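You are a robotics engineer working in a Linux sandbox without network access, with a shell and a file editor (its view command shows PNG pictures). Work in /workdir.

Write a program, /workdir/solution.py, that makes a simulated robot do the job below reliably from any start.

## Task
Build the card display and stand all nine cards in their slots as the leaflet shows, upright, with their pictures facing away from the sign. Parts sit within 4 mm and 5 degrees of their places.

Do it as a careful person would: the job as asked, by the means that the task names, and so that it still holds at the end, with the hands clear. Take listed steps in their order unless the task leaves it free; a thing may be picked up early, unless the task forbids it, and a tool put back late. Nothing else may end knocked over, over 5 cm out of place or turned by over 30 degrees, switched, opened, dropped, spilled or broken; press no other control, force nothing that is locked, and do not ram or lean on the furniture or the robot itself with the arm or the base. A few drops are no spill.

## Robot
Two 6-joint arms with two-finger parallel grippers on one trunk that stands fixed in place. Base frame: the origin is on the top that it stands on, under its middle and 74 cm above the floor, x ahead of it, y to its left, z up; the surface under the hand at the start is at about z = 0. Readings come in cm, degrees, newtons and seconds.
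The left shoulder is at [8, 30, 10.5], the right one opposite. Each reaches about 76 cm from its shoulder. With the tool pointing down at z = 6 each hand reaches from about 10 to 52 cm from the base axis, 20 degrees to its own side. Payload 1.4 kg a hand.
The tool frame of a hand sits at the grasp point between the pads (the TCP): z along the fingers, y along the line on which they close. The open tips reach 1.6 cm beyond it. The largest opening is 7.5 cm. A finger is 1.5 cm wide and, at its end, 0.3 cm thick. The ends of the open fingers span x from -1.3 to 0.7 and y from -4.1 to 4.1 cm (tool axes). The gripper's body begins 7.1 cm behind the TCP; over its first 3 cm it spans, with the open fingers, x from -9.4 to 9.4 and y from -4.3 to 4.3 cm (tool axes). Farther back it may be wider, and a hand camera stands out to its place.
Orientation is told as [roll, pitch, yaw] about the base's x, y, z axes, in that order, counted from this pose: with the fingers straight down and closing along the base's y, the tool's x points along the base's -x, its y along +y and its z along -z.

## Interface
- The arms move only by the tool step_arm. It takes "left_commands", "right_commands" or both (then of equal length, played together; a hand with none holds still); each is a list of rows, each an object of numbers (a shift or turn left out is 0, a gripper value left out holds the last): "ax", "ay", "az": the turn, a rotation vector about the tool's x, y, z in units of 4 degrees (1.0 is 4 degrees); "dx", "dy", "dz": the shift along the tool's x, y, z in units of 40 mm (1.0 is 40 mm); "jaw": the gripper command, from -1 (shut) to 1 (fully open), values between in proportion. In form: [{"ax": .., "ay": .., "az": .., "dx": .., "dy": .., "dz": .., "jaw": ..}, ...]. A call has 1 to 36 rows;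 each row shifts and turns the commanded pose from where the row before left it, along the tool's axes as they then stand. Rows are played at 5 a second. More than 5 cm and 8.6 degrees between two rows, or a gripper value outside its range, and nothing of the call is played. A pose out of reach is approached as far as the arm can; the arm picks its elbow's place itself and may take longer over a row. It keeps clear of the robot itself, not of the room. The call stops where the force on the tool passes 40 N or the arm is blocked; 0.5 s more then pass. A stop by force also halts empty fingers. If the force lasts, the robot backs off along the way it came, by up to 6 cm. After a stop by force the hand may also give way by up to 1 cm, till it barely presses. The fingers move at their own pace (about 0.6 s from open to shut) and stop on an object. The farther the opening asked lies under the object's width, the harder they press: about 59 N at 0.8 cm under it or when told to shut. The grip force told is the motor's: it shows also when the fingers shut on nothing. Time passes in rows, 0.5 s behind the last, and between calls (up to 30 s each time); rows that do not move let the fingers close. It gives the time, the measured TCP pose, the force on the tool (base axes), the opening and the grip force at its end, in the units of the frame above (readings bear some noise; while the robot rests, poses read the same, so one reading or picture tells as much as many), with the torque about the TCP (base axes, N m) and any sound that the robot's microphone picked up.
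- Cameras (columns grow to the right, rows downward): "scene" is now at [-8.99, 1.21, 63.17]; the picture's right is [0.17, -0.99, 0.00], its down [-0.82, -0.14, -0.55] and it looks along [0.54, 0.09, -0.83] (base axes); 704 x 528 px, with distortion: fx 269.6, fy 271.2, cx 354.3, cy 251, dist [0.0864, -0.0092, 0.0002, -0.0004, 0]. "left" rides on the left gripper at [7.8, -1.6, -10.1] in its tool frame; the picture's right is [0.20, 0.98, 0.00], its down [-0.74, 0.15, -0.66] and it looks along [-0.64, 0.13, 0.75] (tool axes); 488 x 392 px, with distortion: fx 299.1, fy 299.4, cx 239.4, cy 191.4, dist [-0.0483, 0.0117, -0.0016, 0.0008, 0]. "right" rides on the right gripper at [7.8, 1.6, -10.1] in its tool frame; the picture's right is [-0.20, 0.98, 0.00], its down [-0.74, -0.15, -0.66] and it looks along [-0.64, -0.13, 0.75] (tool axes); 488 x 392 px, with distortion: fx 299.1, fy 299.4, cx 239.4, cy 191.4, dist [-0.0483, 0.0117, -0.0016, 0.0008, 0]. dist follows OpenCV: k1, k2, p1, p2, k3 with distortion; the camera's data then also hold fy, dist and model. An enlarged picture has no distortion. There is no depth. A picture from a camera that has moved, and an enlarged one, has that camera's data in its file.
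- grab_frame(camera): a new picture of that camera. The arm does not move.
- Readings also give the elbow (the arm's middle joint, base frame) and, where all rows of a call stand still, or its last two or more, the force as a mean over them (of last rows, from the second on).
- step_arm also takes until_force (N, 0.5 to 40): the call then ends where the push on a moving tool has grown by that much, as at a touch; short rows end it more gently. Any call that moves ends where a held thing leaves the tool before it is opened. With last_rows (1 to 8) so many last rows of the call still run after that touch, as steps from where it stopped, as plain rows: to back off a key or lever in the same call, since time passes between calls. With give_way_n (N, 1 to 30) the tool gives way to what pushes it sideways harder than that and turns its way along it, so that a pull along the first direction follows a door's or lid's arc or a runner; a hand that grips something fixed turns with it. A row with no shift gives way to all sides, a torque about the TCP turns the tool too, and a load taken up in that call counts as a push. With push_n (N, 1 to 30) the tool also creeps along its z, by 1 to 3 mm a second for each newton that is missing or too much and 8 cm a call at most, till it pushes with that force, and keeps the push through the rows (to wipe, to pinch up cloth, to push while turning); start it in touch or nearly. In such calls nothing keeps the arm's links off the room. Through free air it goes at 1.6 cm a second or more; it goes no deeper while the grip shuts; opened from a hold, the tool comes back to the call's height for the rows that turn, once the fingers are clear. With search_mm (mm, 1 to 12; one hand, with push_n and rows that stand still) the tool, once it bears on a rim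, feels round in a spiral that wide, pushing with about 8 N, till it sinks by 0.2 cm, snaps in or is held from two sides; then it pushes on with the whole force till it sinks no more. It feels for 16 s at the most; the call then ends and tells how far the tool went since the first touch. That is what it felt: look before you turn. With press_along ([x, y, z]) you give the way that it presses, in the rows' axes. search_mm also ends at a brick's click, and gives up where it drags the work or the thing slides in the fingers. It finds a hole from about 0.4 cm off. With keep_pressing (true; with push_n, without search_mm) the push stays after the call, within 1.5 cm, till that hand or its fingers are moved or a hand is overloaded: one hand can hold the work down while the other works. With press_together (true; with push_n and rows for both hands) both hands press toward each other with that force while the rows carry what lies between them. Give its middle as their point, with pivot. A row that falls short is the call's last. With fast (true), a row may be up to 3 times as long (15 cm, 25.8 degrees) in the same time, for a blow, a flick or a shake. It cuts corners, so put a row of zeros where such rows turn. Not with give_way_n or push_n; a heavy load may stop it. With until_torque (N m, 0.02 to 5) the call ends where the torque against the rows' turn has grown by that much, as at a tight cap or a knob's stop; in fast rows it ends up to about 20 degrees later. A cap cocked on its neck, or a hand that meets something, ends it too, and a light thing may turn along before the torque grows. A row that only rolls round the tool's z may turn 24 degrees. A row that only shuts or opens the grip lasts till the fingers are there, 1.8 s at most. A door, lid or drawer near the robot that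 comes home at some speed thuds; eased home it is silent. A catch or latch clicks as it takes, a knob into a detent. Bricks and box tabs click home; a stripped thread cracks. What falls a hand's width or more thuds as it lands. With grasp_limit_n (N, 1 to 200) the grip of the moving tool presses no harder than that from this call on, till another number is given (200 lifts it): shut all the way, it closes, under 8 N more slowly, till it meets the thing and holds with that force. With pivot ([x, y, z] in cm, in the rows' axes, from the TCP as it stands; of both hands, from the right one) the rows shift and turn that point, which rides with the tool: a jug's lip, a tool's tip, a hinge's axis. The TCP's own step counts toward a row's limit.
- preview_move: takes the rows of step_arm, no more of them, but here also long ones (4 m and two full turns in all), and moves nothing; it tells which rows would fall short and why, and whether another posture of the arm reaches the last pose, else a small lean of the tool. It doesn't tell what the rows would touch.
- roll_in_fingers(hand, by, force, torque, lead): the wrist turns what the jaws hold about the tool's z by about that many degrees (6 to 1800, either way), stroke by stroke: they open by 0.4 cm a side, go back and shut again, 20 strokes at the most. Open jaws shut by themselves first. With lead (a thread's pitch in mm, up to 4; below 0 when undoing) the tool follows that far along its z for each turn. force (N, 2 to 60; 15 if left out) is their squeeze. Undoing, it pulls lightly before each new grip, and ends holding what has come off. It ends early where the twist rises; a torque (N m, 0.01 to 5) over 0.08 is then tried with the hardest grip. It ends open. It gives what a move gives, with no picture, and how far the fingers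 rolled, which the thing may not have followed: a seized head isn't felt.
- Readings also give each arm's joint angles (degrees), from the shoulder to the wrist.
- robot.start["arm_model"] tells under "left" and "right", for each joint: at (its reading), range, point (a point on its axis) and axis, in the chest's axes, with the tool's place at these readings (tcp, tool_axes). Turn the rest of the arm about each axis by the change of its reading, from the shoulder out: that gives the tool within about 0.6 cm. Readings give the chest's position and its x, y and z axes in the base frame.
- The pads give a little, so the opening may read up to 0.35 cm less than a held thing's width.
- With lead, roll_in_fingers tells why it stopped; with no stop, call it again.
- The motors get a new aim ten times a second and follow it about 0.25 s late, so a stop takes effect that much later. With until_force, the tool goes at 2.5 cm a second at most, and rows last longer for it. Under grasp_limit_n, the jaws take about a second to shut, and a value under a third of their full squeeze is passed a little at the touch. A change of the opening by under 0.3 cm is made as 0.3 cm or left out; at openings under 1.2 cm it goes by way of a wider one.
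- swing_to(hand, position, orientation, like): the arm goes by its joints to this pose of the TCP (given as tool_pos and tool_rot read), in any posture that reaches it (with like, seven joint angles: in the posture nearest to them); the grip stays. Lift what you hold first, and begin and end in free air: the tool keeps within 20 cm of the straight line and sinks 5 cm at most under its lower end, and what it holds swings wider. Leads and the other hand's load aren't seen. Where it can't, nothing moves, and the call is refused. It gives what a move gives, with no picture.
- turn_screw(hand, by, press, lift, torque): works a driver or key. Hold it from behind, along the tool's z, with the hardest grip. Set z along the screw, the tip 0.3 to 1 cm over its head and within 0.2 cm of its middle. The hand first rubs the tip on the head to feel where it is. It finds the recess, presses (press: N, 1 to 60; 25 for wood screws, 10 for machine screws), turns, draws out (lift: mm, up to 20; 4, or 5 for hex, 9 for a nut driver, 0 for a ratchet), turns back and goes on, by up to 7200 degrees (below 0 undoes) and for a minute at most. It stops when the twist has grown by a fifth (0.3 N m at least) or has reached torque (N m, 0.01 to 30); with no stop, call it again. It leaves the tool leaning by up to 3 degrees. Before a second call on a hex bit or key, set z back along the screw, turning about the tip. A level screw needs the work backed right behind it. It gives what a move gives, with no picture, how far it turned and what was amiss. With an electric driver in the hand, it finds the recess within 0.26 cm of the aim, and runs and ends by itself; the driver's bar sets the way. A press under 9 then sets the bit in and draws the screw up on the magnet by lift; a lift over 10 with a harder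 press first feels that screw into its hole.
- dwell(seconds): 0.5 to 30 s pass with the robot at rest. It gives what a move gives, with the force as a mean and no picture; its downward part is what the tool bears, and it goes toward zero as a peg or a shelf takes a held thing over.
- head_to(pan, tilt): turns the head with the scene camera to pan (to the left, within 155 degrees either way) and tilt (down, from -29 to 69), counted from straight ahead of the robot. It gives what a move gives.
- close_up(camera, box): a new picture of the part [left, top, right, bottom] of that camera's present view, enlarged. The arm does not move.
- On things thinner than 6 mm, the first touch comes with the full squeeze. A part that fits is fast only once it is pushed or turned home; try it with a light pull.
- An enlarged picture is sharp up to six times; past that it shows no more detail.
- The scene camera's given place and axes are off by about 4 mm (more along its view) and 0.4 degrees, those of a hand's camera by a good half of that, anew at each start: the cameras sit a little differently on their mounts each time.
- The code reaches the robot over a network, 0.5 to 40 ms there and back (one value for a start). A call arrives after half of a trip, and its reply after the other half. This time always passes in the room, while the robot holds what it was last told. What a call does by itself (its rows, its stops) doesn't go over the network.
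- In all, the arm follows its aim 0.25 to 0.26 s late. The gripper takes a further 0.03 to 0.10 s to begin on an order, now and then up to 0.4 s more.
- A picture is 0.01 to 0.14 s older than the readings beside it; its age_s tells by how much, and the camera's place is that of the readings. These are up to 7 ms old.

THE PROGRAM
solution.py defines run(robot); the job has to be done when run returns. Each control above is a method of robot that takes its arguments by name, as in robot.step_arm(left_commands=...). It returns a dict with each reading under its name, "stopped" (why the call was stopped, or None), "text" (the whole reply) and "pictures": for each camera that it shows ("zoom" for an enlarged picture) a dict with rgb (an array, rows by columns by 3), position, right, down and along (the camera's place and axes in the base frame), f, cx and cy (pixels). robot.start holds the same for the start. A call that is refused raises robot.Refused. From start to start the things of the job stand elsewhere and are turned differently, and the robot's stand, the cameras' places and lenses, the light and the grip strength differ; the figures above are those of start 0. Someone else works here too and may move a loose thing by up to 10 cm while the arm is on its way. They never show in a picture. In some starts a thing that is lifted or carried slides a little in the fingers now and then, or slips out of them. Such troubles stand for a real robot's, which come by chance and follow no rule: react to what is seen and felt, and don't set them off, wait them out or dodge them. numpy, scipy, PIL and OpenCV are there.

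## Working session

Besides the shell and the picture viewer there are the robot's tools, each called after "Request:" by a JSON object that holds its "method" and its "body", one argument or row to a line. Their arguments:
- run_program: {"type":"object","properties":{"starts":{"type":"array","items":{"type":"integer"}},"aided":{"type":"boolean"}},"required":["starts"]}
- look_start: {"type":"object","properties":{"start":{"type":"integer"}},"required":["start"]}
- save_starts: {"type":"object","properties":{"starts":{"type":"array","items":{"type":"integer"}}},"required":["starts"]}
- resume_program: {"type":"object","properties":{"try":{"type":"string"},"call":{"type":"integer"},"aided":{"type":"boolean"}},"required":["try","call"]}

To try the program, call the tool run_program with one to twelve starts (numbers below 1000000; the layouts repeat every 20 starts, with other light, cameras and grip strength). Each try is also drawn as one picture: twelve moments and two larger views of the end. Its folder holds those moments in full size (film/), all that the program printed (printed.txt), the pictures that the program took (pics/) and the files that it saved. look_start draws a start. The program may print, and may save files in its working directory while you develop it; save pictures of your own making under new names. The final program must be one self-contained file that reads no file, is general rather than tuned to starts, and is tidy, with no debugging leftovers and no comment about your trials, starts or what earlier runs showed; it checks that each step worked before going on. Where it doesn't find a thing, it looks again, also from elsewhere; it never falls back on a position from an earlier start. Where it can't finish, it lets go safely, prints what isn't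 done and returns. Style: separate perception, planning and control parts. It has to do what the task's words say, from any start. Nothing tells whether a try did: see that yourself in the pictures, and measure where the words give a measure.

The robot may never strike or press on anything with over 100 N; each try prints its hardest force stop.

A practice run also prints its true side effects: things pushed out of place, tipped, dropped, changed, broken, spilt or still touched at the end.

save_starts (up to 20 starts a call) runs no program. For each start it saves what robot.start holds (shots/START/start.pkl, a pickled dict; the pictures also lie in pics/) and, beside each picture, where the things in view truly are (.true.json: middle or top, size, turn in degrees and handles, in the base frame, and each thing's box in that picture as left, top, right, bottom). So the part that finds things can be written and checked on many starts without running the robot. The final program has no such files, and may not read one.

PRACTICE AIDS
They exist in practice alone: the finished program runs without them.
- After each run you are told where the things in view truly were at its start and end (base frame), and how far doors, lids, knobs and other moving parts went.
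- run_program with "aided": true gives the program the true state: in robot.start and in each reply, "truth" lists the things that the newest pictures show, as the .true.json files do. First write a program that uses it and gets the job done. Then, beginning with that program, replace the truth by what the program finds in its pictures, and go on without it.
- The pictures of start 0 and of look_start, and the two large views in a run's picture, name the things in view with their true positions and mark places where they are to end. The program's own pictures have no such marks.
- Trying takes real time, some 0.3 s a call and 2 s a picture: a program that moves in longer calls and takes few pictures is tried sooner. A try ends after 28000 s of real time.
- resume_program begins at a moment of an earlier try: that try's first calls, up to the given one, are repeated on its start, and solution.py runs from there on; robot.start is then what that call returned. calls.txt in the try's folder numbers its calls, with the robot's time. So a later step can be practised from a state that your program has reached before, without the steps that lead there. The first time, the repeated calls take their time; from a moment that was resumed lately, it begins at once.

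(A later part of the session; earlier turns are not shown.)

Request:
{"method": "run_program", "body": {
  "starts": [172,100,101,102,103,104,105,106,107,108]
}}

```text
start 172: the program ran to its end; ended at 2622 s after 1492 calls; force stops 0; side effects: none; picture: runs/071_start172/film.png
truly, at the start (base frame, cm): display base middle [46.7, -8.4, 2.5], turned 138.0 degrees; stepped side middle [23.1, 22.0, 6.2], turned 137.0 degrees; sign post middle [11.2, 8.7, 10.5], turned 137.0 degrees; stepped side middle [20.1, 24.8, 6.2], turned 137.0 degrees; sign post middle [11.3, 15.0, 10.5], turned 137.0 degrees; display sign middle [62.1, -22.9, 2.8], turned -136.0 degrees; card shelf middle [75.5, -36.7, 1.3], turned -136.0 degrees; red tree card middle [25.5, 15.0, 5.0], turned 137.0 degrees; blue star card middle [30.1, 7.0, 5.0], turned 137.0 degrees; yellow bauble card middle [18.1, 7.1, 5.0], turned 137.0 degrees; card shelf middle [70.9, -32.0, 1.3], turned -136.0 degrees; green heart card middle [37.5, 14.9, 5.0], turned 137.0 degrees; pink snowman card middle [29.2, 18.9, 5.0], turned 137.0 degrees; card shelf middle [66.3, -27.2, 1.3], turned -136.0 degrees; orange gift card middle [26.4, 3.0, 5.0], turned 137.0 degrees; teal snowflake card middle [21.8, 11.0, 5.0], turned 137.0 degrees
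truly, at the end (base frame, cm): display base middle [39.7, -13.8, 2.5], turned 55.0 degrees; stepped side middle [34.2, -24.5, 6.3], turned 55.0 degrees; sign post middle [38.4, -2.4, 12.2], turned 38.0 degrees; stepped side middle [48.0, -4.9, 6.3], turned 55.0 degrees; sign post middle [28.5, -16.3, 12.2], turned -33.0 degrees; display sign middle [33.4, -9.4, 21.9], turned 55.0 degrees; card shelf middle [37.4, -12.1, 10.8], turned -125.0 degrees; red tree card middle [40.6, -23.3, 8.7], turned 55.0 degrees; blue star card middle [44.8, -17.3, 8.7], turned 55.0 degrees; yellow bauble card middle [49.0, -11.4, 8.7], turned 55.0 degrees; card shelf middle [41.1, -14.7, 7.8], turned -125.0 degrees; green heart card middle [37.0, -20.6, 11.7], turned 55.0 degrees; pink snowman card middle [41.1, -14.6, 11.7], turned 56.0 degrees; purple wreath card middle [45.3, -8.7, 11.7], turned 56.0 degrees; card shelf middle [44.8, -17.3, 4.8], turned -125.0 degrees; orange gift card middle [33.4, -18.2, 14.7], turned 55.0 degrees
undone 0 []

start 100: the program ran to its end; ended at 2864 s after 1612 calls; force stops 0; side effects: none; picture: runs/071_start100/film.png
truly, at the start (base frame, cm): display base middle [45.8, -7.0, 2.5], turned -123.0 degrees; stepped side middle [22.7, 22.2, 6.2], turned 135.0 degrees; sign post middle [10.5, 9.3, 10.5], turned 135.0 degrees; stepped side middle [19.9, 25.1, 6.2], turned 135.0 degrees; sign post middle [10.7, 15.6, 10.5], turned 135.0 degrees; display sign middle [61.2, -25.2, 2.8], turned -127.0 degrees; card shelf middle [76.5, -36.7, 1.3], turned -127.0 degrees; red tree card middle [24.9, 15.1, 5.0], turned 135.0 degrees; blue star card middle [29.3, 7.0, 5.0], turned 135.0 degrees; yellow bauble card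 middle [17.3, 7.4, 5.0], turned 135.0 degrees; card shelf middle [71.3, -32.8, 1.3], turned -127.0 degrees; green heart card middle [36.9, 14.7, 5.0], turned 135.0 degrees; pink snowman card middle [28.8, 18.9, 5.0], turned 135.0 degrees; purple wreath card middle [33.1, 10.8, 5.0], turned 135.0 degrees; card shelf middle [66.0, -28.8, 1.3], turned -127.0 degrees; orange gift card middle [25.5, 3.2, 5.0], turned 135.0 degrees
truly, at the end (base frame, cm): display base middle [41.1, -15.9, 2.5], turned 51.0 degrees; stepped side middle [50.0, -7.7, 6.3], turned 51.0 degrees; sign post middle [40.5, -4.6, 12.2], turned 34.0 degrees; stepped side middle [34.9, -26.3, 6.3], turned 51.0 degrees; sign post middle [29.8, -17.8, 12.2], turned -147.0 degrees; display sign middle [35.1, -11.2, 21.9], turned 51.0 degrees; card shelf middle [39.0, -14.1, 10.8], turned -129.0 degrees; red tree card middle [41.6, -25.6, 8.7], turned 51.0 degrees; blue star card middle [46.0, -19.9, 8.7], turned 51.0 degrees; yellow bauble card middle [50.7, -14.1, 8.7], turned 51.0 degrees; card shelf middle [42.5, -17.0, 7.8], turned -129.0 degrees; green heart card middle [37.9, -22.7, 11.7], turned 51.0 degrees; pink snowman card middle [42.5, -17.0, 11.7], turned 51.0 degrees; purple wreath card middle [47.2, -11.3, 11.7], turned 51.0 degrees; card shelf middle [46.0, -19.9, 4.8], turned -129.0 degrees; orange gift card middle [34.4, -19.8, 14.7], turned 51.0 degrees
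undone 0 []

start 101: the program ran to its end; ended at 2350 s after 1298 calls; force stops 0; side effects: none; picture: runs/071_start101/film.png
truly, at the start (base frame, cm): display base middle [43.4, -8.4, 2.5], turned 133.0 degrees; stepped side middle [22.6, 22.3, 6.2], turned 135.0 degrees; sign post middle [10.3, 9.4, 10.5], turned 135.0 degrees; stepped side middle [19.7, 25.1, 6.2], turned 135.0 degrees; sign post middle [10.5, 15.6, 10.5], turned 135.0 degrees; display sign middle [61.3, -20.8, 2.8], turned -138.0 degrees; card shelf middle [74.3, -35.0, 1.3], turned -138.0 degrees; red tree card middle [24.7, 15.1, 5.0], turned 135.0 degrees; blue star card middle [29.1, 7.0, 5.0], turned 135.0 degrees; yellow bauble card middle [17.1, 7.5, 5.0], turned 135.0 degrees; card shelf middle [69.8, -30.1, 1.3], turned -138.0 degrees; green heart card middle [36.7, 14.6, 5.0], turned 135.0 degrees; pink snowman card middle [28.6, 18.9, 5.0], turned 135.0 degrees; purple wreath card middle [32.9, 10.8, 5.0], turned 135.0 degrees; card shelf middle [65.4, -25.2, 1.3], turned -138.0 degrees; orange gift card middle [25.2, 3.2, 5.0], turned 135.0 degrees
truly, at the end (base frame, cm): display base middle [40.0, -14.3, 2.5], turned 54.0 degrees; stepped side middle [48.5, -5.7, 6.3], turned 54.0 degrees; sign post middle [38.8, -3.0, 12.2], turned 37.0 degrees; stepped side middle [34.4, -25.1, 6.3], turned 54.0 degrees; sign post middle [28.8, -16.8, 12.2], turned -1.0 degrees; display sign middle [33.9, -9.9, 21.9], turned 54.0 degrees; card shelf middle [37.8, -12.7, 10.8], turned -126.0 degrees; red tree card middle [40.9, -23.8, 8.7], turned 54.0 degrees; blue star card middle [45.2, -17.9, 8.7], turned 54.0 degrees; yellow bauble card middle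 [49.4, -12.0, 8.7], turned 54.0 degrees; card shelf middle [41.5, -15.3, 7.8], turned -126.0 degrees; green heart card middle [37.2, -21.3, 11.7], turned 54.0 degrees; pink snowman card middle [41.6, -15.3, 11.7], turned 54.0 degrees; purple wreath card middle [45.8, -9.4, 11.7], turned 54.0 degrees; card shelf middle [45.1, -18.0, 4.8], turned -126.0 degrees; orange gift card middle [33.6, -18.5, 14.7], turned 54.0 degrees
undone 0 []

start 102: the program ran to its end; ended at 2500 s after 1323 calls; force stops 0; side effects: none; picture: runs/071_start102/film.png
truly, at the start (base frame, cm): display base middle [42.0, -10.4, 2.5], turned 139.0 degrees; stepped side middle [22.6, 22.3, 6.2], turned 135.0 degrees; sign post middle [10.3, 9.4, 10.5], turned 135.0 degrees; stepped side middle [19.7, 25.1, 6.2], turned 135.0 degrees; sign post middle [10.5, 15.6, 10.5], turned 135.0 degrees; display sign middle [61.3, -21.2, 2.8], turned -140.0 degrees; card shelf middle [73.7, -35.9, 1.3], turned -140.0 degrees; red tree card middle [24.7, 15.1, 5.0], turned 135.0 degrees; blue star card middle [29.1, 7.0, 5.0], turned 135.0 degrees; yellow bauble card middle [17.1, 7.5, 5.0], turned 135.0 degrees; card shelf middle [69.4, -30.8, 1.3], turned -140.0 degrees; green heart card middle [36.7, 14.6, 5.0], turned 135.0 degrees; pink snowman card middle [28.6, 18.9, 5.0], turned 135.0 degrees; purple wreath card middle [32.9, 10.8, 5.0], turned 135.0 degrees; card shelf middle [65.2, -25.8, 1.3], turned -140.0 degrees; orange gift card middle [25.2, 3.2, 5.0], turned 135.0 degrees
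truly, at the end (base frame, cm): display base middle [40.4, -15.8, 2.5], turned 53.0 degrees; stepped side middle [49.1, -7.3, 6.3], turned 53.0 degrees; sign post middle [39.5, -4.4, 12.2], turned 36.0 degrees; stepped side middle [34.4, -26.3, 6.3], turned 53.0 degrees; sign post middle [29.2, -17.9, 12.2], turned -38.0 degrees; display sign middle [34.3, -11.1, 21.9], turned 53.0 degrees; card shelf middle [38.1, -14.0, 10.8], turned -128.0 degrees; red tree card middle [41.0, -25.2, 8.7], turned 52.0 degrees; blue star card middle [45.4, -19.5, 8.7], turned 52.0 degrees; yellow bauble card middle [49.8, -13.8, 8.7], turned 52.0 degrees; card shelf middle [41.8, -16.8, 7.8], turned -128.0 degrees; green heart card middle [37.5, -22.5, 11.7], turned 53.0 degrees; pink snowman card middle [41.9, -16.7, 11.7], turned 53.0 degrees; purple wreath card middle [46.3, -10.9, 11.7], turned 53.0 degrees; card shelf middle [45.4, -19.5, 4.8], turned -128.0 degrees; orange gift card middle [33.7, -19.8, 14.7], turned 52.0 degrees
undone 0 []

start 103: the program ran to its end; ended at 813 s after 404 calls; force stops 0; side effects: none; picture: runs/071_start103/film.png
truly, at the start (base frame, cm): display base middle [43.7, -9.5, 2.5], turned 136.0 degrees; stepped side middle [22.2, 22.7, 6.2], turned 141.0 degrees; sign post middle [11.3, 8.7, 10.5], turned 141.0 degrees; stepped side middle [19.1, 25.3, 6.2], turned 141.0 degrees; sign post middle [10.9, 14.9, 10.5], turned 141.0 degrees; display sign middle [59.2, -23.2, 2.8], turned -131.0 degrees; card shelf middle [73.7, -35.9, 1.3], turned -131.0 degrees; red tree card middle [25.1, 15.9, 5.0], turned 141.0 degrees; blue star card middle [30.2, 8.2, 5.0], turned 141.0 degrees; yellow bauble card middle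 [18.3, 7.5, 5.0], turned 141.0 degrees; card shelf middle [68.7, -31.6, 1.3], turned -131.0 degrees; green heart card middle [37.1, 16.6, 5.0], turned 141.0 degrees; pink snowman card middle [28.5, 20.1, 5.0], turned 141.0 degrees; purple wreath card middle [33.7, 12.4, 5.0], turned 141.0 degrees; card shelf middle [63.7, -27.2, 1.3], turned -131.0 degrees; orange gift card middle [26.8, 4.0, 5.0], turned 141.0 degrees
truly, at the end (base frame, cm): display base middle [40.8, -16.0, 2.5], turned 53.0 degrees; stepped side middle [22.0, 23.1, 6.2], turned 141.0 degrees; sign post middle [11.0, 9.1, 10.5], turned 141.0 degrees; stepped side middle [17.6, -19.5, 1.8], turned -68.0 degrees; sign post middle [10.7, 15.3, 10.5], turned 141.0 degrees; display sign middle [59.2, -23.3, 2.8], turned -131.0 degrees; card shelf middle [73.7, -35.9, 1.3], turned -131.0 degrees; red tree card middle [24.9, 16.2, 5.0], turned 141.0 degrees; blue star card middle [30.0, 8.6, 5.0], turned 141.0 degrees; yellow bauble card middle [18.1, 7.9, 5.0], turned 141.0 degrees; card shelf middle [68.7, -31.6, 1.3], turned -131.0 degrees; green heart card middle [36.8, 17.0, 5.0], turned 141.0 degrees; pink snowman card middle [28.3, 20.4, 5.0], turned 141.0 degrees; purple wreath card middle [33.4, 12.8, 5.0], turned 141.0 degrees; card shelf middle [63.8, -27.2, 1.3], turned -131.0 degrees; orange gift card middle [26.6, 4.4, 5.0], turned 141.0 degrees
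2220, in play
    self.send(arm, chain.tool(np.array(path[first:first + MOST_ROWS])), opening, **options)
    ~~~~~~~~~^^^^^^^^^^^^^^^^^^^^^^^^^^^^^^^^^^^^^^^^^^^^^^^^^^^^^^^^^^^^^^^^^^^^^^^^^^^^^^
  File "solution.py", line 3424, in faulty
    raise Stopped('injected')
<run_path>.Stopped: injected

undone 17 ['left side']

start 104: the program ran to its end; ended at 2489 s after 1312 calls; force stops 0; side effects: none; picture: runs/071_start104/film.png
truly, at the start (base frame, cm): display base middle [45.9, -8.6, 2.5], turned 25.0 degrees; stepped side middle [22.6, 22.3, 6.2], turned 135.0 degrees; sign post middle [10.3, 9.4, 10.5], turned 135.0 degrees; stepped side middle [19.7, 25.1, 6.2], turned 135.0 degrees; sign post middle [10.5, 15.6, 10.5], turned 135.0 degrees; display sign middle [60.7, -23.0, 2.8], turned -138.0 degrees; card shelf middle [73.5, -37.3, 1.3], turned -138.0 degrees; red tree card middle [24.7, 15.1, 5.0], turned 135.0 degrees; blue star card middle [29.1, 7.0, 5.0], turned 135.0 degrees; yellow bauble card middle [17.1, 7.5, 5.0], turned 135.0 degrees; card shelf middle [69.1, -32.3, 1.3], turned -138.0 degrees; green heart card middle [36.7, 14.6, 5.0], turned 135.0 degrees; pink snowman card middle [28.6, 18.9, 5.0], turned 135.0 degrees; purple wreath card middle [32.9, 10.8, 5.0], turned 135.0 degrees; card shelf middle [64.7, -27.4, 1.3], turned -138.0 degrees; orange gift card middle [25.2, 3.2, 5.0], turned 135.0 degrees
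truly, at the end (base frame, cm): display base middle [41.2, -16.2, 2.5], turned 51.0 degrees; stepped side middle [50.0, -7.9, 6.3], turned 51.0 degrees; sign post middle [40.5, -4.8, 12.2], turned 22.0 degrees; stepped side middle [35.0, -26.6, 6.3], turned 51.0 degrees; sign post middle [29.9, -18.0, 12.2], turned -7.0 degrees; display sign middle [35.2, -11.3, 21.9], turned 51.0 degrees; card shelf middle [39.0, -14.3, 10.8], turned -129.0 degrees; red tree card middle [41.5, -25.6, 8.7], turned 51.0 degrees; blue star card middle [46.1, -20.0, 8.7], turned 51.0 degrees; yellow bauble card middle [50.6, -14.3, 8.7], turned 51.0 degrees; card shelf middle [42.6, -17.2, 7.8], turned -129.0 degrees; green heart card middle [38.1, -22.9, 11.7], turned 51.0 degrees; pink snowman card middle [42.7, -17.1, 11.7], turned 51.0 degrees; purple wreath card middle [47.2, -11.5, 11.7], turned 51.0 degrees; card shelf middle [46.0, -20.0, 4.8], turned -129.0 degrees; orange gift card middle [34.2, -19.9, 14.6], turned 51.0 degrees
undone 0 []

start 105: the program ran to its end; ended at 2434 s after 1318 calls; force stops 0; side effects: none; picture: runs/071_start105/film.png
truly, at the start (base frame, cm): display base middle [43.1, -9.2, 2.5], turned 136.0 degrees; stepped side middle [22.6, 22.3, 6.2], turned 135.0 degrees; sign post middle [10.3, 9.4, 10.5], turned 135.0 degrees; stepped side middle [19.7, 25.1, 6.2], turned 135.0 degrees; sign post middle [10.5, 15.6, 10.5], turned 135.0 degrees; display sign middle [59.7, -22.3, 2.8], turned -138.0 degrees; card shelf middle [72.5, -36.6, 1.3], turned -138.0 degrees; red tree card middle [24.7, 15.1, 5.0], turned 135.0 degrees; blue star card middle [29.1, 7.0, 5.0], turned 135.0 degrees; yellow bauble card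 middle [17.1, 7.5, 5.0], turned 135.0 degrees; card shelf middle [68.1, -31.7, 1.3], turned -138.0 degrees; green heart card middle [36.7, 14.6, 5.0], turned 135.0 degrees; pink snowman card middle [28.6, 18.9, 5.0], turned 135.0 degrees; purple wreath card middle [32.9, 10.8, 5.0], turned 135.0 degrees; card shelf middle [63.7, -26.7, 1.3], turned -138.0 degrees; orange gift card middle [25.2, 3.2, 5.0], turned 135.0 degrees
truly, at the end (base frame, cm): display base middle [40.6, -15.8, 2.5], turned 53.0 degrees; stepped side middle [49.1, -7.1, 6.3], turned 53.0 degrees; sign post middle [39.6, -4.4, 12.2], turned 96.0 degrees; stepped side middle [34.9, -26.4, 6.3], turned 53.0 degrees; display sign middle [34.5, -11.2, 21.9], turned 53.0 degrees; card shelf middle [38.5, -14.1, 10.8], turned -126.0 degrees; red tree card middle [41.4, -25.2, 8.7], turned 53.0 degrees; blue star card middle [45.7, -19.5, 8.7], turned 54.0 degrees; yellow bauble card middle [50.1, -13.5, 8.7], turned 54.0 degrees; card shelf middle [42.0, -16.7, 7.8], turned -126.0 degrees; green heart card middle [37.8, -22.5, 11.7], turned 54.0 degrees; pink snowman card middle [42.1, -16.7, 11.7], turned 54.0 degrees; purple wreath card middle [46.4, -10.8, 11.7], turned 54.0 degrees; card shelf middle [45.7, -19.4, 4.8], turned -126.0 degrees; orange gift card middle [34.1, -19.8, 14.7], turned 54.0 degrees; teal snowflake card middle [38.5, -14.0, 14.7], turned 54.0 degrees
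undone 0 []

start 106: the program ran to its end; ended at 3031 s after 1634 calls; force stops 0; side effects: none; picture: runs/071_start106/film.png
truly, at the start (base frame, cm): display base middle [46.1, -7.5, 2.5], turned 125.0 degrees; stepped side middle [22.6, 22.3, 6.2], turned 135.0 degrees; sign post middle [10.3, 9.4, 10.5], turned 135.0 degrees; stepped side middle [19.7, 25.1, 6.2], turned 135.0 degrees; sign post middle [10.5, 15.6, 10.5], turned 135.0 degrees; display sign middle [62.5, -23.4, 2.8], turned -142.0 degrees; card shelf middle [74.4, -38.5, 1.3], turned -142.0 degrees; red tree card middle [24.7, 15.1, 5.0], turned 135.0 degrees; blue star card middle [29.1, 7.0, 5.0], turned 135.0 degrees; yellow bauble card middle [17.1, 7.5, 5.0], turned 135.0 degrees; card shelf middle [70.3, -33.3, 1.3], turned -142.0 degrees; green heart card middle [36.7, 14.6, 5.0], turned 135.0 degrees; pink snowman card middle [28.6, 18.9, 5.0], turned 135.0 degrees; purple wreath card middle [32.9, 10.8, 5.0], turned 135.0 degrees; card shelf middle [66.2, -28.1, 1.3], turned -142.0 degrees; orange gift card middle [25.2, 3.2, 5.0], turned 135.0 degrees
truly, at the end (base frame, cm): display base middle [40.6, -16.1, 2.5], turned 53.0 degrees; stepped side middle [34.7, -26.6, 6.3], turned 52.0 degrees; sign post middle [39.7, -4.7, 12.2], turned 50.0 degrees; stepped side middle [49.2, -7.5, 6.3], turned 52.0 degrees; sign post middle [29.4, -18.2, 12.2], turned 85.0 degrees; display sign middle [34.5, -11.4, 21.9], turned 53.0 degrees; card shelf middle [38.4, -14.4, 10.8], turned -127.0 degrees; red tree card middle [41.2, -25.5, 8.7], turned 53.0 degrees; blue star card middle [45.5, -19.7, 8.7], turned 53.0 degrees; yellow bauble card middle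 [50.0, -13.9, 8.7], turned 53.0 degrees; card shelf middle [41.9, -17.0, 7.8], turned -127.0 degrees; green heart card middle [37.4, -22.9, 11.7], turned 53.0 degrees; pink snowman card middle [41.9, -17.0, 11.7], turned 53.0 degrees; purple wreath card middle [46.4, -11.2, 11.7], turned 53.0 degrees; card shelf middle [45.5, -19.8, 4.8], turned 53.0 degrees; orange gift card middle [33.8, -19.9, 14.7], turned 53.0 degrees
undone 0 []

start 107: the program ran to its end; ended at 2807 s after 1501 calls; force stops 0; side effects: none; picture: runs/071_start107/film.png
truly, at the start (base frame, cm): display base middle [45.6, -6.1, 2.5], turned 59.0 degrees; stepped side middle [22.6, 22.3, 6.2], turned 135.0 degrees; sign post middle [10.3, 9.4, 10.5], turned 135.0 degrees; stepped side middle [19.7, 25.1, 6.2], turned 135.0 degrees; sign post middle [10.5, 15.6, 10.5], turned 135.0 degrees; display sign middle [61.1, -24.7, 2.8], turned -136.0 degrees; card shelf middle [74.5, -38.5, 1.3], turned -136.0 degrees; red tree card middle [24.7, 15.1, 5.0], turned 135.0 degrees; blue star card middle [29.1, 7.0, 5.0], turned 135.0 degrees; yellow bauble card middle [17.1, 7.5, 5.0], turned 135.0 degrees; card shelf middle [69.9, -33.7, 1.3], turned -136.0 degrees; green heart card middle [36.7, 14.6, 5.0], turned 135.0 degrees; pink snowman card middle [28.6, 18.9, 5.0], turned 135.0 degrees; purple wreath card middle [32.9, 10.8, 5.0], turned 135.0 degrees; card shelf middle [65.3, -29.0, 1.3], turned -136.0 degrees; orange gift card middle [25.2, 3.2, 5.0], turned 135.0 degrees
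truly, at the end (base frame, cm): display base middle [40.6, -12.0, 2.5], turned 58.0 degrees; stepped side middle [48.4, -2.6, 6.3], turned 59.0 degrees; sign post middle [38.6, -0.8, 12.2], turned 44.0 degrees; stepped side middle [35.9, -23.1, 6.3], turned 58.0 degrees; sign post middle [29.7, -15.3, 12.2], turned -30.0 degrees; display sign middle [34.2, -8.0, 21.9], turned 59.0 degrees; card shelf middle [38.3, -10.4, 10.8], turned -121.0 degrees; red tree card middle [42.2, -21.4, 8.7], turned 59.0 degrees; blue star card middle [46.0, -15.0, 8.7], turned 59.0 degrees; yellow bauble card middle [49.8, -8.9, 8.7], turned 59.0 degrees; card shelf middle [42.1, -12.8, 7.8], turned -121.0 degrees; green heart card middle [38.3, -19.1, 11.7], turned 59.0 degrees; pink snowman card middle [42.1, -12.8, 11.7], turned 59.0 degrees; purple wreath card middle [45.9, -6.5, 11.7], turned 59.0 degrees; card shelf middle [46.0, -15.1, 4.8], turned -121.0 degrees; orange gift card middle [34.3, -16.5, 14.6], turned 59.0 degrees
undone 0 []

start 108: the program ran to its end; ended at 2994 s after 1592 calls; force stops 0; side effects: none; picture: runs/071_start108/film.png
truly, at the start (base frame, cm): display base middle [43.1, -10.7, 2.5], turned 129.0 degrees; stepped side middle [22.6, 22.3, 6.2], turned 135.0 degrees; sign post middle [10.3, 9.4, 10.5], turned 135.0 degrees; stepped side middle [19.7, 25.1, 6.2], turned 135.0 degrees; sign post middle [10.5, 15.6, 10.5], turned 135.0 degrees; display sign middle [58.7, -24.0, 2.8], turned -135.0 degrees; card shelf middle [72.3, -37.5, 1.3], turned -135.0 degrees; red tree card middle [24.7, 15.1, 5.0], turned 135.0 degrees; blue star card middle [29.1, 7.0, 5.0], turned 135.0 degrees; yellow bauble card middle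 [17.1, 7.5, 5.0], turned 135.0 degrees; card shelf middle [67.7, -32.9, 1.3], turned -135.0 degrees; green heart card middle [36.7, 14.6, 5.0], turned 135.0 degrees; pink snowman card middle [28.6, 18.9, 5.0], turned 135.0 degrees; purple wreath card middle [32.9, 10.8, 5.0], turned 135.0 degrees; card shelf middle [63.0, -28.2, 1.3], turned -135.0 degrees; orange gift card middle [25.2, 3.2, 5.0], turned 135.0 degrees
truly, at the end (base frame, cm): display base middle [40.1, -11.4, 2.5], turned 61.0 degrees; stepped side middle [47.6, -1.9, 7.1], turned 61.0 degrees; sign post middle [37.5, -0.3, 12.2], turned 45.0 degrees; stepped side middle [35.9, -22.9, 7.1], turned 61.0 degrees; sign post middle [29.3, -15.2, 12.2], turned 16.0 degrees; display sign middle [33.4, -7.8, 21.9], turned 61.0 degrees; card shelf middle [38.4, -10.5, 12.1], turned -119.0 degrees; red tree card middle [58.0, -11.9, 0.1], turned 18.0 degrees; blue star card middle [46.2, -14.9, 8.8], turned 61.0 degrees; yellow bauble card middle [49.8, -8.5, 8.8], turned 61.0 degrees; card shelf middle [41.9, -12.5, 8.5], turned -119.0 degrees; green heart card middle [36.6, 14.9, 5.0], turned 135.0 degrees; pink snowman card middle [28.4, 19.2, 5.0], turned 135.0 degrees; purple wreath card middle [33.0, 11.3, 4.9], turned 135.0 degrees; card shelf middle [45.4, -14.5, 5.0], turned -119.0 degrees; orange gift card middle [25.1, 3.4, 5.0], turned 135.0 degrees
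2220, in play
    self.send(arm, chain.tool(np.array(path[first:first + MOST_ROWS])), opening, **options)
    ~~~~~~~~~^^^^^^^^^^^^^^^^^^^^^^^^^^^^^^^^^^^^^^^^^^^^^^^^^^^^^^^^^^^^^^^^^^^^^^^^^^^^^^
  File "solution.py", line 3424, in faulty
    raise Stopped('injected')
<run_path>.Stopped: injected

undone 7 ['red card']
```

```bash
cd /workdir; for s in 100 101 102 103 104 105 106 107 108 172; do echo -n "$s:$(grep -c INJECT runs/071_start$s/log.txt) "; done; echo; grep -E "INJECT|TROUBLE|^found|!!" runs/071_start103/log.txt | cut -c1-150; echo; grep -E "INJECT|TROUBLE|^found|!!|  sits|reseat |let go" runs/071_start108/log.txt | cut -c1-150 | head -120
```

```text
100:26 101:22 102:17 103:11 104:21 105:27 106:34 107:23 108:28 172:24 
INJECT right 4/18 withdraw<slide_base<set_base<prepare
TROUBLE Stopped injected
INJECT left 7/36 go<measure<measure_against<feel_in<put_in<fill
TROUBLE Stopped injected
INJECT right 3/4 lower<sink<feel_in<put_in<fill
TROUBLE Stopped injected
INJECT left 16/16 approach<grasp<hand_over<fill
TROUBLE Stopped injected
INJECT right 1/4 lower<sink<feel_in<put_in<fill
TROUBLE Stopped injected
INJECT right 2/2 lower<sink<feel_in<put_in<fill
TROUBLE Stopped injected
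INJECT right 4/4 lower<sink<feel_in<put_in<fill
TROUBLE Stopped injected
INJECT right 3/3 feel_in<put_in<fill
TROUBLE Stopped injected
INJECT right 1/2 lower<sink<feel_in<put_in<fill
TROUBLE Stopped injected
INJECT right 3/4 lower<sink<feel_in<put_in<fill
TROUBLE Stopped injected
INJECT right 1/4 lower<sink<feel_in<put_in<fill
TROUBLE Stopped injected

INJECT right 2/2 relax<slide_base<set_base<prepare
TROUBLE Stopped injected
TROUBLE Astray the base is not where it should be
TROUBLE Astray the side is not where it should be
found side [22.69 22.44  0.49] [-0.09  0.    1.  ] 1.35 was [22.61 22.47  0.47] 0.848615417441169
INJECT right 10/16 approach<grasp<hand_over<fill
TROUBLE Stopped injected
  let go [ 0.02 -0.14  0.01] [-0.4 -0.6  0. ]
INJECT right 7/16 approach<grasp<hand_over<fill
TROUBLE Stopped injected
  let go [0.01 0.06 0.02] [-0.4  1.5 -0.2]
INJECT right 12/18 withdraw<let_go<put_in<fill
TROUBLE Stopped injected
  sits left side 0.85 [-0.03  0.06  0.12] [ 0.4  -0.05 -0.14]
  sits right side 0.93 [0.   0.04 0.  ] [0.24 0.12 0.01]
  let go [-0.04 -0.01 -0.08] [ 0.5 -0.3  0.5]
  sits front shelf 0.78 [-0.02  0.09  0.  ] [ 0.3  -0.21  0.29]
  let go [-0.07 -0.06  0.02] [-0.9 -0.6 -0.1]
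  sits middle shelf 0.96 [-0.08  0.02  0.04] [-0.41  0.26 -0.08]
  let go [ 0.07 -0.03  0.  ] [ 0.  -0.3  0. ]
INJECT left 7/7 go<measure<examine
TROUBLE Stopped injected
  sits back shelf 1.00 [-0.03  0.04  0.05] [-0.13  0.13  0.29]
INJECT right 6/9 feel_in<put_in<fill
TROUBLE Stopped injected
INJECT right 1/2 relax<press_home<feel_in<put_in<fill
TROUBLE Stopped injected
  let go [-0.    0.21 -0.1 ] [0.3 0.4 0.4]
INJECT right 3/4 lower<sink<feel_in<put_in<fill
INJECT right 3/15 withdraw<put_in<fill
TROUBLE Stopped injected
  let go [-0.05 -0.11 -0.21] [ 0.2  0.7 -0.7]
  sits left post 0.90 [0.16 0.02 0.2 ] [ 0.09  0.67 -0.  ]
  sits right post 0.93 [0.08 0.05 0.02] [0.08 0.19 0.  ]
INJECT right 2/2 approach<grasp<take<fill
TROUBLE Stopped injected
  let go [-0.02  0.06 -0.09] [ 0.5  0.4 -0.5]
  sits sign 0.83 [0.11 0.19 0.  ] [ 0.43 -0.35 -0.05]
INJECT right 3/4 lower<sink<press_home<feel_in<put_in<fill
TROUBLE Stopped injected
INJECT right 3/3 settle<feel_in<put_in<fill
TROUBLE Stopped injected
  let go [0.11 0.29 0.21] [-0.6 -0.2 -0.2]
INJECT right 3/4 lower<sink<feel_in<put_in<fill
TROUBLE Stopped injected
INJECT right 1/2 lower<sink<feel_in<put_in<fill
INJECT right 12/12 withdraw<put_in<fill
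TROUBLE Stopped injected
INJECT right 14/20 withdraw<hand_over<fill
TROUBLE Stopped injected
INJECT left 18/20 withdraw<hand_over<fill
TROUBLE Stopped injected
INJECT right 4/4 lower<sink<feel_in<put_in<fill
TROUBLE Stopped injected
  let go [0.03 0.19 0.2 ] [-0.5 -0.3 -0. ]
INJECT left 21/33 park<make_way<approach<grasp<take<fill
TROUBLE Stopped injected
INJECT right 2/2 relax<feel_in<put_in<fill
TROUBLE Stopped injected
INJECT right 2/2 lower<sink<feel_in<put_in<fill
TROUBLE Stopped injected
INJECT left 7/24 park<hand_over<fill
TROUBLE Stopped injected
INJECT right 3/4 lower<sink<press_home<feel_in<put_in<fill
TROUBLE Stopped injected
INJECT right 8/9 go<hand_over<fill
TROUBLE Stopped injected
INJECT right 2/5 relax<press_home<feel_in<put_in<fill
TROUBLE Stopped injected
INJECT left 6/9 go<look_for<look_at<sees<confirm<put_in<fill
TROUBLE Stopped injected
INJECT right 1/4 relax<press_home<feel_in<put_in<fill
TROUBLE Stopped injected
INJECT left 5/24 go<approach<grasp<hand_over<fill
TROUBLE Stopped injected
  sits left side 0.00 [-0.05  0.03  0.08] [ 0.3  -0.28 -0.44]
  sits right side 0.00 [0.   0.04 0.03] [0.02 0.16 0.04]
  sits front shelf 0.00 [-0.01  0.07  0.02] [ 0.36 -0.12  0.41]
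  sits middle shelf 0.00 [-0.06 -0.04  0.02] [-0.24  0.18 -0.  ]
  sits back shelf 0.00 [-0.02  0.02  0.03] [-0.14  0.14  0.31]
  sits left post 0.00 [-0.02  0.11  0.1 ] [-0.22 -0.02  0.  ]
  sits right post 0.85 [0.   0.06 0.1 ] [ 0.  0. -0.]
  sits sign 0.00 [-0.03 -0.01  0.  ] [-0.41 -0.15 -0.13]
  sits blue card 0.00 [-0.    0.04  0.  ] [0.29 0.04 0.38]
  sits yellow card 0.00 [-0.05  0.11  0.  ] [ 0.09 -0.59  0.4 ]
```

```bash
cd /workdir; n=$(grep -n "plan red card" runs/071_start108/log.txt | head -1 | cut -d: -f1); sed -n "$n,\$p" runs/071_start108/log.txt | grep -vE "doubt|^>|checkpoint|^TROUBLE Stopped inj" | cut -c1-170 | head -120
```

```text
plan red card -0.93 [('right', array([1.2, 0. , 7.3]), array([ 0.74,  0.  , -0.67]))]
INJECT left 21/33 park<make_way<approach<grasp<take<fill
plan red card -1.84 [('right', array([-2.4,  0. ,  7.3]), array([ 0.67,  0.  , -0.74]))]
    way 1.3 6
  [1106] look right z1.0 white tray 405/0.66
  approach right red card way 9 moved [ 0. -0. -0.] match 0.8813322684981606
  closed 0.13 of 0.24
  [1113] look right z1.0 white tray 303/0.71 red card 46/0.97
  in hand red card 0.9694197838721068 [-0.13  0.    0.03] [ 0.09 -0.45  0.  ]
    way 2.8 10
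  [1117] look right z1.0 base 466/0.40X white tray 89/0.37X red card 45/0.85
  in hand red card 0.8492469204796685 [-0.04 -0.   -0.  ] [ 0.01  0.07 -0.01]
  [1119] look left z1.0 base 332/0.42X white tray 407/0.82
  [1121] look left z1.0 base 353/0.51X white tray 325/0.67 red card 11/0.82X
  [1123] look left z1.0 base 385/0.53X white tray 182/0.59 red card 23/0.91
  [1125] look left z1.0 base 428/0.47X white tray 174/0.70 red card 34/0.82
  [1127] look left z1.0 base 301/0.54X white tray 252/0.71 red card 17/0.87
  tracked red card 0.60 0.38 -> 0.82 0.70 [-0.27  0.01 -0.19]
  [1129] look left z1.0 base 339/0.53X white tray 131/0.51X red card 32/0.82
  [1131] look left z1.0 base 375/0.27X
  [1133] look left z1.0 base 221/0.57 white tray 218/0.64 red card 36/0.92
  [1135] look right z1.6 base 483/0.34X red card 63/0.64
  [1136] look left z3.2 base 199/0.40X red card 71/0.98
  lined up red card 0 aim [0. 0.] [ 0.05 -0.02  1.62] [-0.7  1.1  0.2]
   sink 0.0 [ 0.21 -0.17  1.42] [-1.   0.8  0.1] [1.46 1.37]
   sink 0.0 [ 0.23 -0.17  1.42] [-1.   0.8  0.1] [1.46 1.37]
   sink 4.0 [ 0.17 -0.17  1.36] [-1.   0.9  0.1] [1.41 1.31]
  lined up red card 1 aim [0. 0.] [-0.07  0.13  1.57] [-0.   0.6  0. ]
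   sink 0.0 [0.06 0.01 1.24] [-0.4  0.3 -0. ] [1.26 1.23]
   sink 0.0 [0.06 0.08 0.7 ] [-0.3  0.2  0. ] [0.72 0.69]
   sink 0.0 [0.11 0.07 0.41] [-0.4  0.   0.1] [0.41 0.4 ]
   sink 0.0 [0.24 0.15 0.25] [-0.4 -0.1  0.2] [0.24 0.25]
   sink 0.0 [0.29 0.15 0.26] [-0.5 -0.3  0.3] [0.25 0.28]
   sink 4.0 [0.2  0.13 0.21] [-0.6 -0.2  0.1] [0.2  0.22]
  [1164] look right z1.0 base 484/0.29X white tray 36/0.19X red card 27/0.79
  in hand red card 0.7900461477262003 [ 0. -0. -0.] [ 0.05 -0.    0.09]
  [1165] look left z3.2 base 200/0.53X red card 47/0.99
   seen [0.36 0.1  0.3 ] [-0.6 -0.5  0.2] [0.27 0.32]
   sink 0.0 [0.37 0.08 0.27] [-0.7 -0.6  0.1] [0.24 0.3 ]
   sink 10.0 [0.13 0.06 0.12] [-0.7  0.  -0.1] [0.13 0.12]
  [1169] look right z1.0 base 491/0.29X white tray 35/0.20X red card 27/0.78
  in hand red card 0.7812088385776237 [ 0. -0. -0.] [ 0.01 -0.02  0.06]
  [1170] look left z3.2 base 203/0.55X red card 48/1.00
   seen [0.37 0.04 0.28] [-0.7 -0.5 -0. ] [0.25 0.3 ]
   sink 0.0 [ 0.35 -0.02  0.29] [-1.  -0.6 -0.1] [0.26 0.33]
   sink 18.0 [-0.04  0.17 -0.03] [-0.6  0.3 -0.3] [-0.01 -0.05]
  [1174] look right z1.0 base 476/0.28X white tray 30/0.23X red card 26/0.78
  in hand red card 0.7818425194575236 [ 0.01 -0.   -0.01] [0.01 0.02 0.04]
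  [1175] look left z3.2 base 202/0.54X red card 48/0.99
   seen [0.29 0.   0.21] [-1.  -0.4 -0.1] [0.19 0.23]
INJECT right 2/2 relax<feel_in<put_in<fill
  closed 0.13 of 0.24
plan red card -2.36 [('right', array([-2.61, -0.03,  7.3 ]), array([ 0.68,  0.  , -0.73]))]
  [1182] look right z1.0 base 486/0.40X white tray 85/0.39X red card 46/0.86
  in hand red card 0.8586142723974974 [ 0.06 -0.    0.01] [ 0.   -0.32  0.07]
    way 2.8 6
  [1184] look left z1.0 base 433/0.49X white tray 201/0.60 red card 12/0.80
  [1186] look left z1.0 base 339/0.38X white tray 313/0.83 red card 18/0.97
  [1188] look left z1.0 base 436/0.49X white tray 208/0.70 red card 32/0.89
  [1190] look left z1.0 base 402/0.50X white tray 220/0.69
  [1192] look left z1.0 base 228/0.58 white tray 347/0.70 red card 19/0.87
  [1194] look right z1.6 base 493/0.35X red card 63/0.84
  [1197] look left z3.0 base 304/0.41X red card 90/0.97
  [1199] look left z2.5 base 500/0.23X red card 53/0.71
  [1202] look left z3.0 base 423/0.13X red card 65/0.78
  lined up red card 0 aim [0. 0.] [0.04 0.02 1.65] [-0.   0.5  0.3]
   sink 0.0 [ 0.04 -0.03  1.17] [-0.2  0.4  0.2] [1.19 1.14]
   sink 0.0 [0.03 0.03 0.72] [0.  0.5 0.2] [0.75 0.7 ]
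   sink 0.0 [0.   0.1  0.36] [0.2 0.4 0.1] [0.38 0.34]
   sink 0.0 [0.1  0.12 0.19] [ 0.2  0.3 -0. ] [0.21 0.18]
   sink 0.0 [0.12 0.12 0.19] [ 0.2  0.2 -0.1] [0.2  0.18]
   sink 4.0 [0.08 0.12 0.13] [ 0.2  0.4 -0.1] [0.15 0.11]
  [1215] look right z1.0 base 496/0.30X white tray 36/0.15X red card 27/0.77
  in hand red card 0.7655656690950747 [ 0. -0. -0.] [0.01 0.   0.01]
  [1216] look left z3.0 base 415/0.15X red card 36/0.86
   seen [0.15 0.08 0.28] [ 0.1 -0.  -0.2] [0.28 0.28]
   sink 0.0 [0.21 0.1  0.28] [ 0.1 -0.1 -0.2] [0.27 0.28]
   sink 10.0 [0.01 0.07 0.08] [ 0.2  0.4 -0.5] [0.1  0.06]
  [1220] look right z1.0 base 497/0.30X white tray 36/0.12X red card 28/0.76
  in hand red card 0.7632444979889053 [ 0. -0. -0.] [ 0.   -0.03  0.01]
  [1221] look left z3.0 base 415/0.15X red card 37/0.89
   seen [0.24 0.04 0.38] [ 0.  -0.5 -0.2] [0.35 0.41]
   sink 0.0 [0.29 0.04 0.36] [ 0.  -0.6 -0.2] [0.33 0.4 ]
   sink 18.0 [-0.04  0.16  0.06] [ 0.4  0.3 -0.6] [0.08 0.05]
  [1225] look right z1.0 base 495/0.28X white tray 36/0.08X red card 28/0.82
  in hand red card 0.8174690540347781 [ 0. -0. -0.] [ 0.   -0.02  0.01]
  [1227] look left z2.2 base 340/0.22X red card 45/0.57
   seen [0.4  0.08 0.42] [ 0.1  0.1 -0.2] [0.43 0.42]
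  lined up red card 1 aim [0. 0.] [ 0.02 -0.02  1.56] [ 0.3  0.4 -1. ]
   sink 0.0 [ 0.04 -0.03  1.21] [ 0.2  0.3 -1. ] [1.23 1.19]
   sink 0.0 [ 0.04 -0.05  0.9 ] [ 0.2  0.2 -0.9] [0.92 0.89]
   sink 0.0 [ 0.11 -0.05  0.61] [ 0.1 -0.1 -0.7] [0.61 0.62]
   sink 0.0 [ 0.17 -0.03  0.48] [ 0.1 -0.1 -0.6] [0.47 0.49]
INJECT right 2/2 lower<sink<feel_in<put_in<fill
  closed 0.13 of 0.24
plan red card -3.67 [('right', array([-2.7 , -0.01,  7.14]), array([ 0.68,  0.  , -0.73])), ('left', array([-2.4,  0. ,  1. ]), array([0.81, 0.  , 0.59])), ('right', arra
    way 2.8 5
  [1251] look right z1.0 base 83/0.42X red card 68/0.98
  in hand red card 0.9811996598454082 [ 0.22 -0.    0.06] [-0.01  0.2   0.02]
  [1253] look left z1.0 base 191/0.30X red card 60/0.91
  [1254] look left z1.7 red card 81/0.84
  approach left red card way 20 moved [-0.01 -0.02 -0.02] match 0.8430397495811368
  closed 0.13 of 0.24
  [1261] look left z1.0 base 67/0.40X red card 65/0.95
  in hand red card 0.9527244549531203 [ 0.1   0.01 -0.06] [-0.08  0.72  0.09]
  [1266] look left z1.0 red card 66/1.00
  in hand red card 0.9967023947022178 [0.01 0.   0.01] [-0.    0.02  0.01]
  [1268] look right z1.0 red card 73/0.88
  [1269] look right z1.6 red card 108/0.95
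  [1270] look left z1.3 red card 77/1.00
  approach right red card way 20 moved [-0.08 -0.1  -0.07] match 1.0
  closed 0.13 of 0.24
  [1277] look right z1.0 red card 73/0.96
  in hand red card 0.957376288224573 [ 0.08 -0.   -0.  ] [ 0.01 -0.57 -0.2 ]
INJECT left 7/24 park<hand_over<fill
  closed 0.13 of 0.24
plan red card -2.34 [('right', array([-0.11,  0.  ,  7.44]), array([ 0.19,  0.  , -0.98]))]
    way 2.8 5
  [1284] look right z1.0 base 506/0.37X white tray 79/0.57 red card 57/0.81
  in hand red card 0.8114972700152481 [-0.01  0.    0.03] [-0.01  0.45 -0.06]
```

```bash
cd /workdir; n=$(grep -n "plan blue card" runs/071_start108/log.txt | head -1 | cut -d: -f1); m=$(grep -n "plan red card" runs/071_start108/log.txt | head -1 | cut -d: -f1); sed -n "$n,${m}p" runs/071_start108/log.txt | grep -vE "doubt|^>|checkpoint|^TROUBLE Stopped inj" | cut -c1-150 | head -90
```

```text
plan blue card -1.87 [('right', array([1.2, 0. , 7.3]), array([ 0.59,  0.  , -0.81]))]
    way 2.8 8
  [860] look right z1.0 white tray 588/0.61
  approach right blue card way 9 moved [ 0.  0. -0.] match 0.6711321805344254
  closed 0.17 of 0.24
  [865] look right z1.0 white tray 488/0.69 blue card 57/0.85
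  in hand blue card 0.847829522924465 [-0.04  0.    0.21] [ 0.24 -1.49 -0.2 ]
    way 2.8 11
  [869] look right z1.0 base 418/0.39X white tray 45/0.37X blue card 58/0.87
  in hand blue card 0.8687572038636125 [-0.03  0.    0.04] [ 0.01 -0.05 -0.08]
  [871] look left z1.0 base 354/0.51X white tray 229/0.67 blue card 6/0.33X
  [873] look left z1.0 base 343/0.40X white tray 328/0.81 blue card 21/0.79
  [875] look left z1.0 base 346/0.48X white tray 288/0.67 blue card 17/0.95
  [877] look left z1.0 base 331/0.53X white tray 205/0.63 blue card 27/0.93
  [879] look left z1.0 base 244/0.74 white tray 198/0.61 blue card 24/0.74
  [881] look right z1.3 base 388/0.28X blue card 67/0.85
  tracked blue card 0.57 0.40 -> 0.85 0.59 [ 0.24 -0.05  0.32]
  [883] look left z2.4 base 561/0.19X blue card 64/0.85
  [885] look left z2.4 base 521/0.10X blue card 30/0.50X
  [887] look left z2.5 base 546/0.12X blue card 69/0.69
  lined up blue card 0 aim [0. 0.] [ 0.12 -0.01  1.66] [0.5 1.2 0.4]
   sink 0.0 [0.14 0.04 1.27] [0.5 1.2 0.4] [1.34 1.2 ]
INJECT right 3/4 lower<sink<feel_in<put_in<fill
  closed 0.13 of 0.24
plan blue card -1.95 [('right', array([0.74, 0.01, 6.82]), array([ 0.59,  0.  , -0.8 ]))]
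  [905] look right z1.0 base 433/0.39X white tray 34/0.20X blue card 56/0.86
  in hand blue card 0.8565635500209672 [ 0.43 -0.    0.42] [ 0.1  -0.86  0.28]
  [907] look left z1.0 base 383/0.55 white tray 188/0.72 blue card 14/0.88 post 36/0.69
  [909] look right z1.3 base 407/0.34X blue card 67/0.68
  tracked blue card 0.47 0.43 -> 0.67 0.56 [-0.01 -0.03 -0.14]
  [911] look left z2.0 base 418/0.13X blue card 62/0.67
  [914] look left z2.9 base 501/0.12X blue card 44/0.52X
  [916] look left z2.5 base 394/0.24X blue card 29/0.64
  lined up blue card 0 aim [0. 0.] [0.02 0.   1.65] [0.2 0.3 0.8]
   sink 0.0 [0.03 0.11 1.18] [0.3 0.3 0.8] [1.2  1.17]
   sink 0.0 [0.06 0.2  0.7 ] [0.5 0.2 0.9] [0.71 0.69]
   sink 0.0 [0.02 0.22 0.3 ] [0.6 0.2 0.7] [0.31 0.28]
   sink 0.0 [0.11 0.25 0.26] [0.6 0.1 0.8] [0.26 0.25]
INJECT right 1/2 lower<sink<feel_in<put_in<fill
INJECT right 12/12 withdraw<put_in<fill
  closed 0.13 of 0.24
plan blue card -3.54 [('right', array([ 1.13, -0.06,  7.18]), array([ 0.59, -0.  , -0.81])), ('left', array([-2.4,  0. ,  1. ]), array([-0.1 ,  0.  , 
    way 2.8 5
  [935] look right z1.0 base 75/0.71 blue card 77/0.96
  in hand blue card 0.963588734725853 [-0.04 -0.03  0.01] [0.16 0.25 0.4 ]
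  [938] look left z1.0 base 363/0.32X blue card 52/0.77
  approach left blue card way 18 moved [-0.25  0.07 -0.07] match 0.7670976313260885
  closed 0.13 of 0.24
INJECT right 14/20 withdraw<hand_over<fill
  closed 0.13 of 0.24
plan blue card -2.07 [('left', array([-2.37, -0.  ,  0.92]), array([-0.1, -0. ,  1. ])), ('right', array([-2.4,  0. ,  7.3]), array([ 0.87,  0.  , -0.
  [952] look left z1.0 base 50/0.65 blue card 24/0.93
  in hand blue card 0.9307908887664477 [-0.02  0.    0.01] [-0.01 -0.26  0.02]
  [954] look right z1.0 base 43/0.15X blue card 56/0.96
  [955] look right z1.6 blue card 70/1.00
  approach right blue card way 20 moved [-0.09  0.04  0.02] match 0.9951117711407798
  closed 0.13 of 0.24
INJECT left 18/20 withdraw<hand_over<fill
  closed 0.13 of 0.24
plan blue card -2.13 [('right', array([-2.63,  0.  ,  7.27]), array([ 0.86,  0.  , -0.51]))]
    way 2.8 6
  [965] look right z1.0 base 319/0.26X white tray 23/0.24X blue card 47/0.95
  in hand blue card 0.9514228016772168 [ 0.05 -0.   -0.01] [ 0.1   0.13 -0.06]
  [967] look left z1.0 base 327/0.33X white tray 116/0.68 blue card 43/0.78
  [969] look left z1.0 base 407/0.30X white tray 96/0.97
    way 2.8 6
  [971] look left z1.0 base 383/0.59 white tray 213/0.63 blue card 41/0.84
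  [973] look left z3.0 base 370/0.40X blue card 95/0.77
  [974] look right z1.4 base 266/0.25X blue card 59/0.94
  tracked blue card 0.40 0.16 -> 0.82 0.67 [ 0.11 -0.12  0.66]
  [976] look left z2.0 base 389/0.16X blue card 89/0.82
  [978] look left z1.8 base 228/0.11X blue card 88/0.88
  lined up blue card 0 aim [0. 0.] [-0.   -0.01  1.57] [-0.1  0.7  0.3]
   sink 0.0 [0.09 0.01 1.15] [0.1 0.5 0.3] [1.18 1.12]
   sink 0.0 [ 0.07 -0.07  0.94] [0.3 0.4 0. ] [0.96 0.91]
INJECT right 4/4 lower<sink<feel_in<put_in<fill
  closed 0.13 of 0.24
plan blue card -3.66 [('right', array([-2.51,  0.08,  6.88]), array([ 0.86,  0.01, -0.5 ])), ('left', array([2.4, 0. , 3.5]), array([0.1 , 0.  , 0.99]
    way 2.8 5
  [996] look right z1.0 blue card 67/0.99
  in hand blue card 0.9850746268656716 [0.3  0.06 0.46] [-0.3   0.11  0.11]
    way 2.8 6
  [998] look left z1.0 base 15/0.79 blue card 68/0.95
  [999] look left z1.6 blue card 93/0.99
  [1000] look right z1.5 blue card 86/0.99
  approach left blue card way 20 moved [ 0.08 -0.12  0.04] match 0.9883720930232558
  closed 0.13 of 0.24
  [1011] look left z1.0 blue card 85/0.98
  in hand blue card 0.9753947145798627 [ 0.03  0.01 -0.1 ] [-0.1  -0.5   0.22]
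  [1016] look left z1.0 blue card 90/0.93
```

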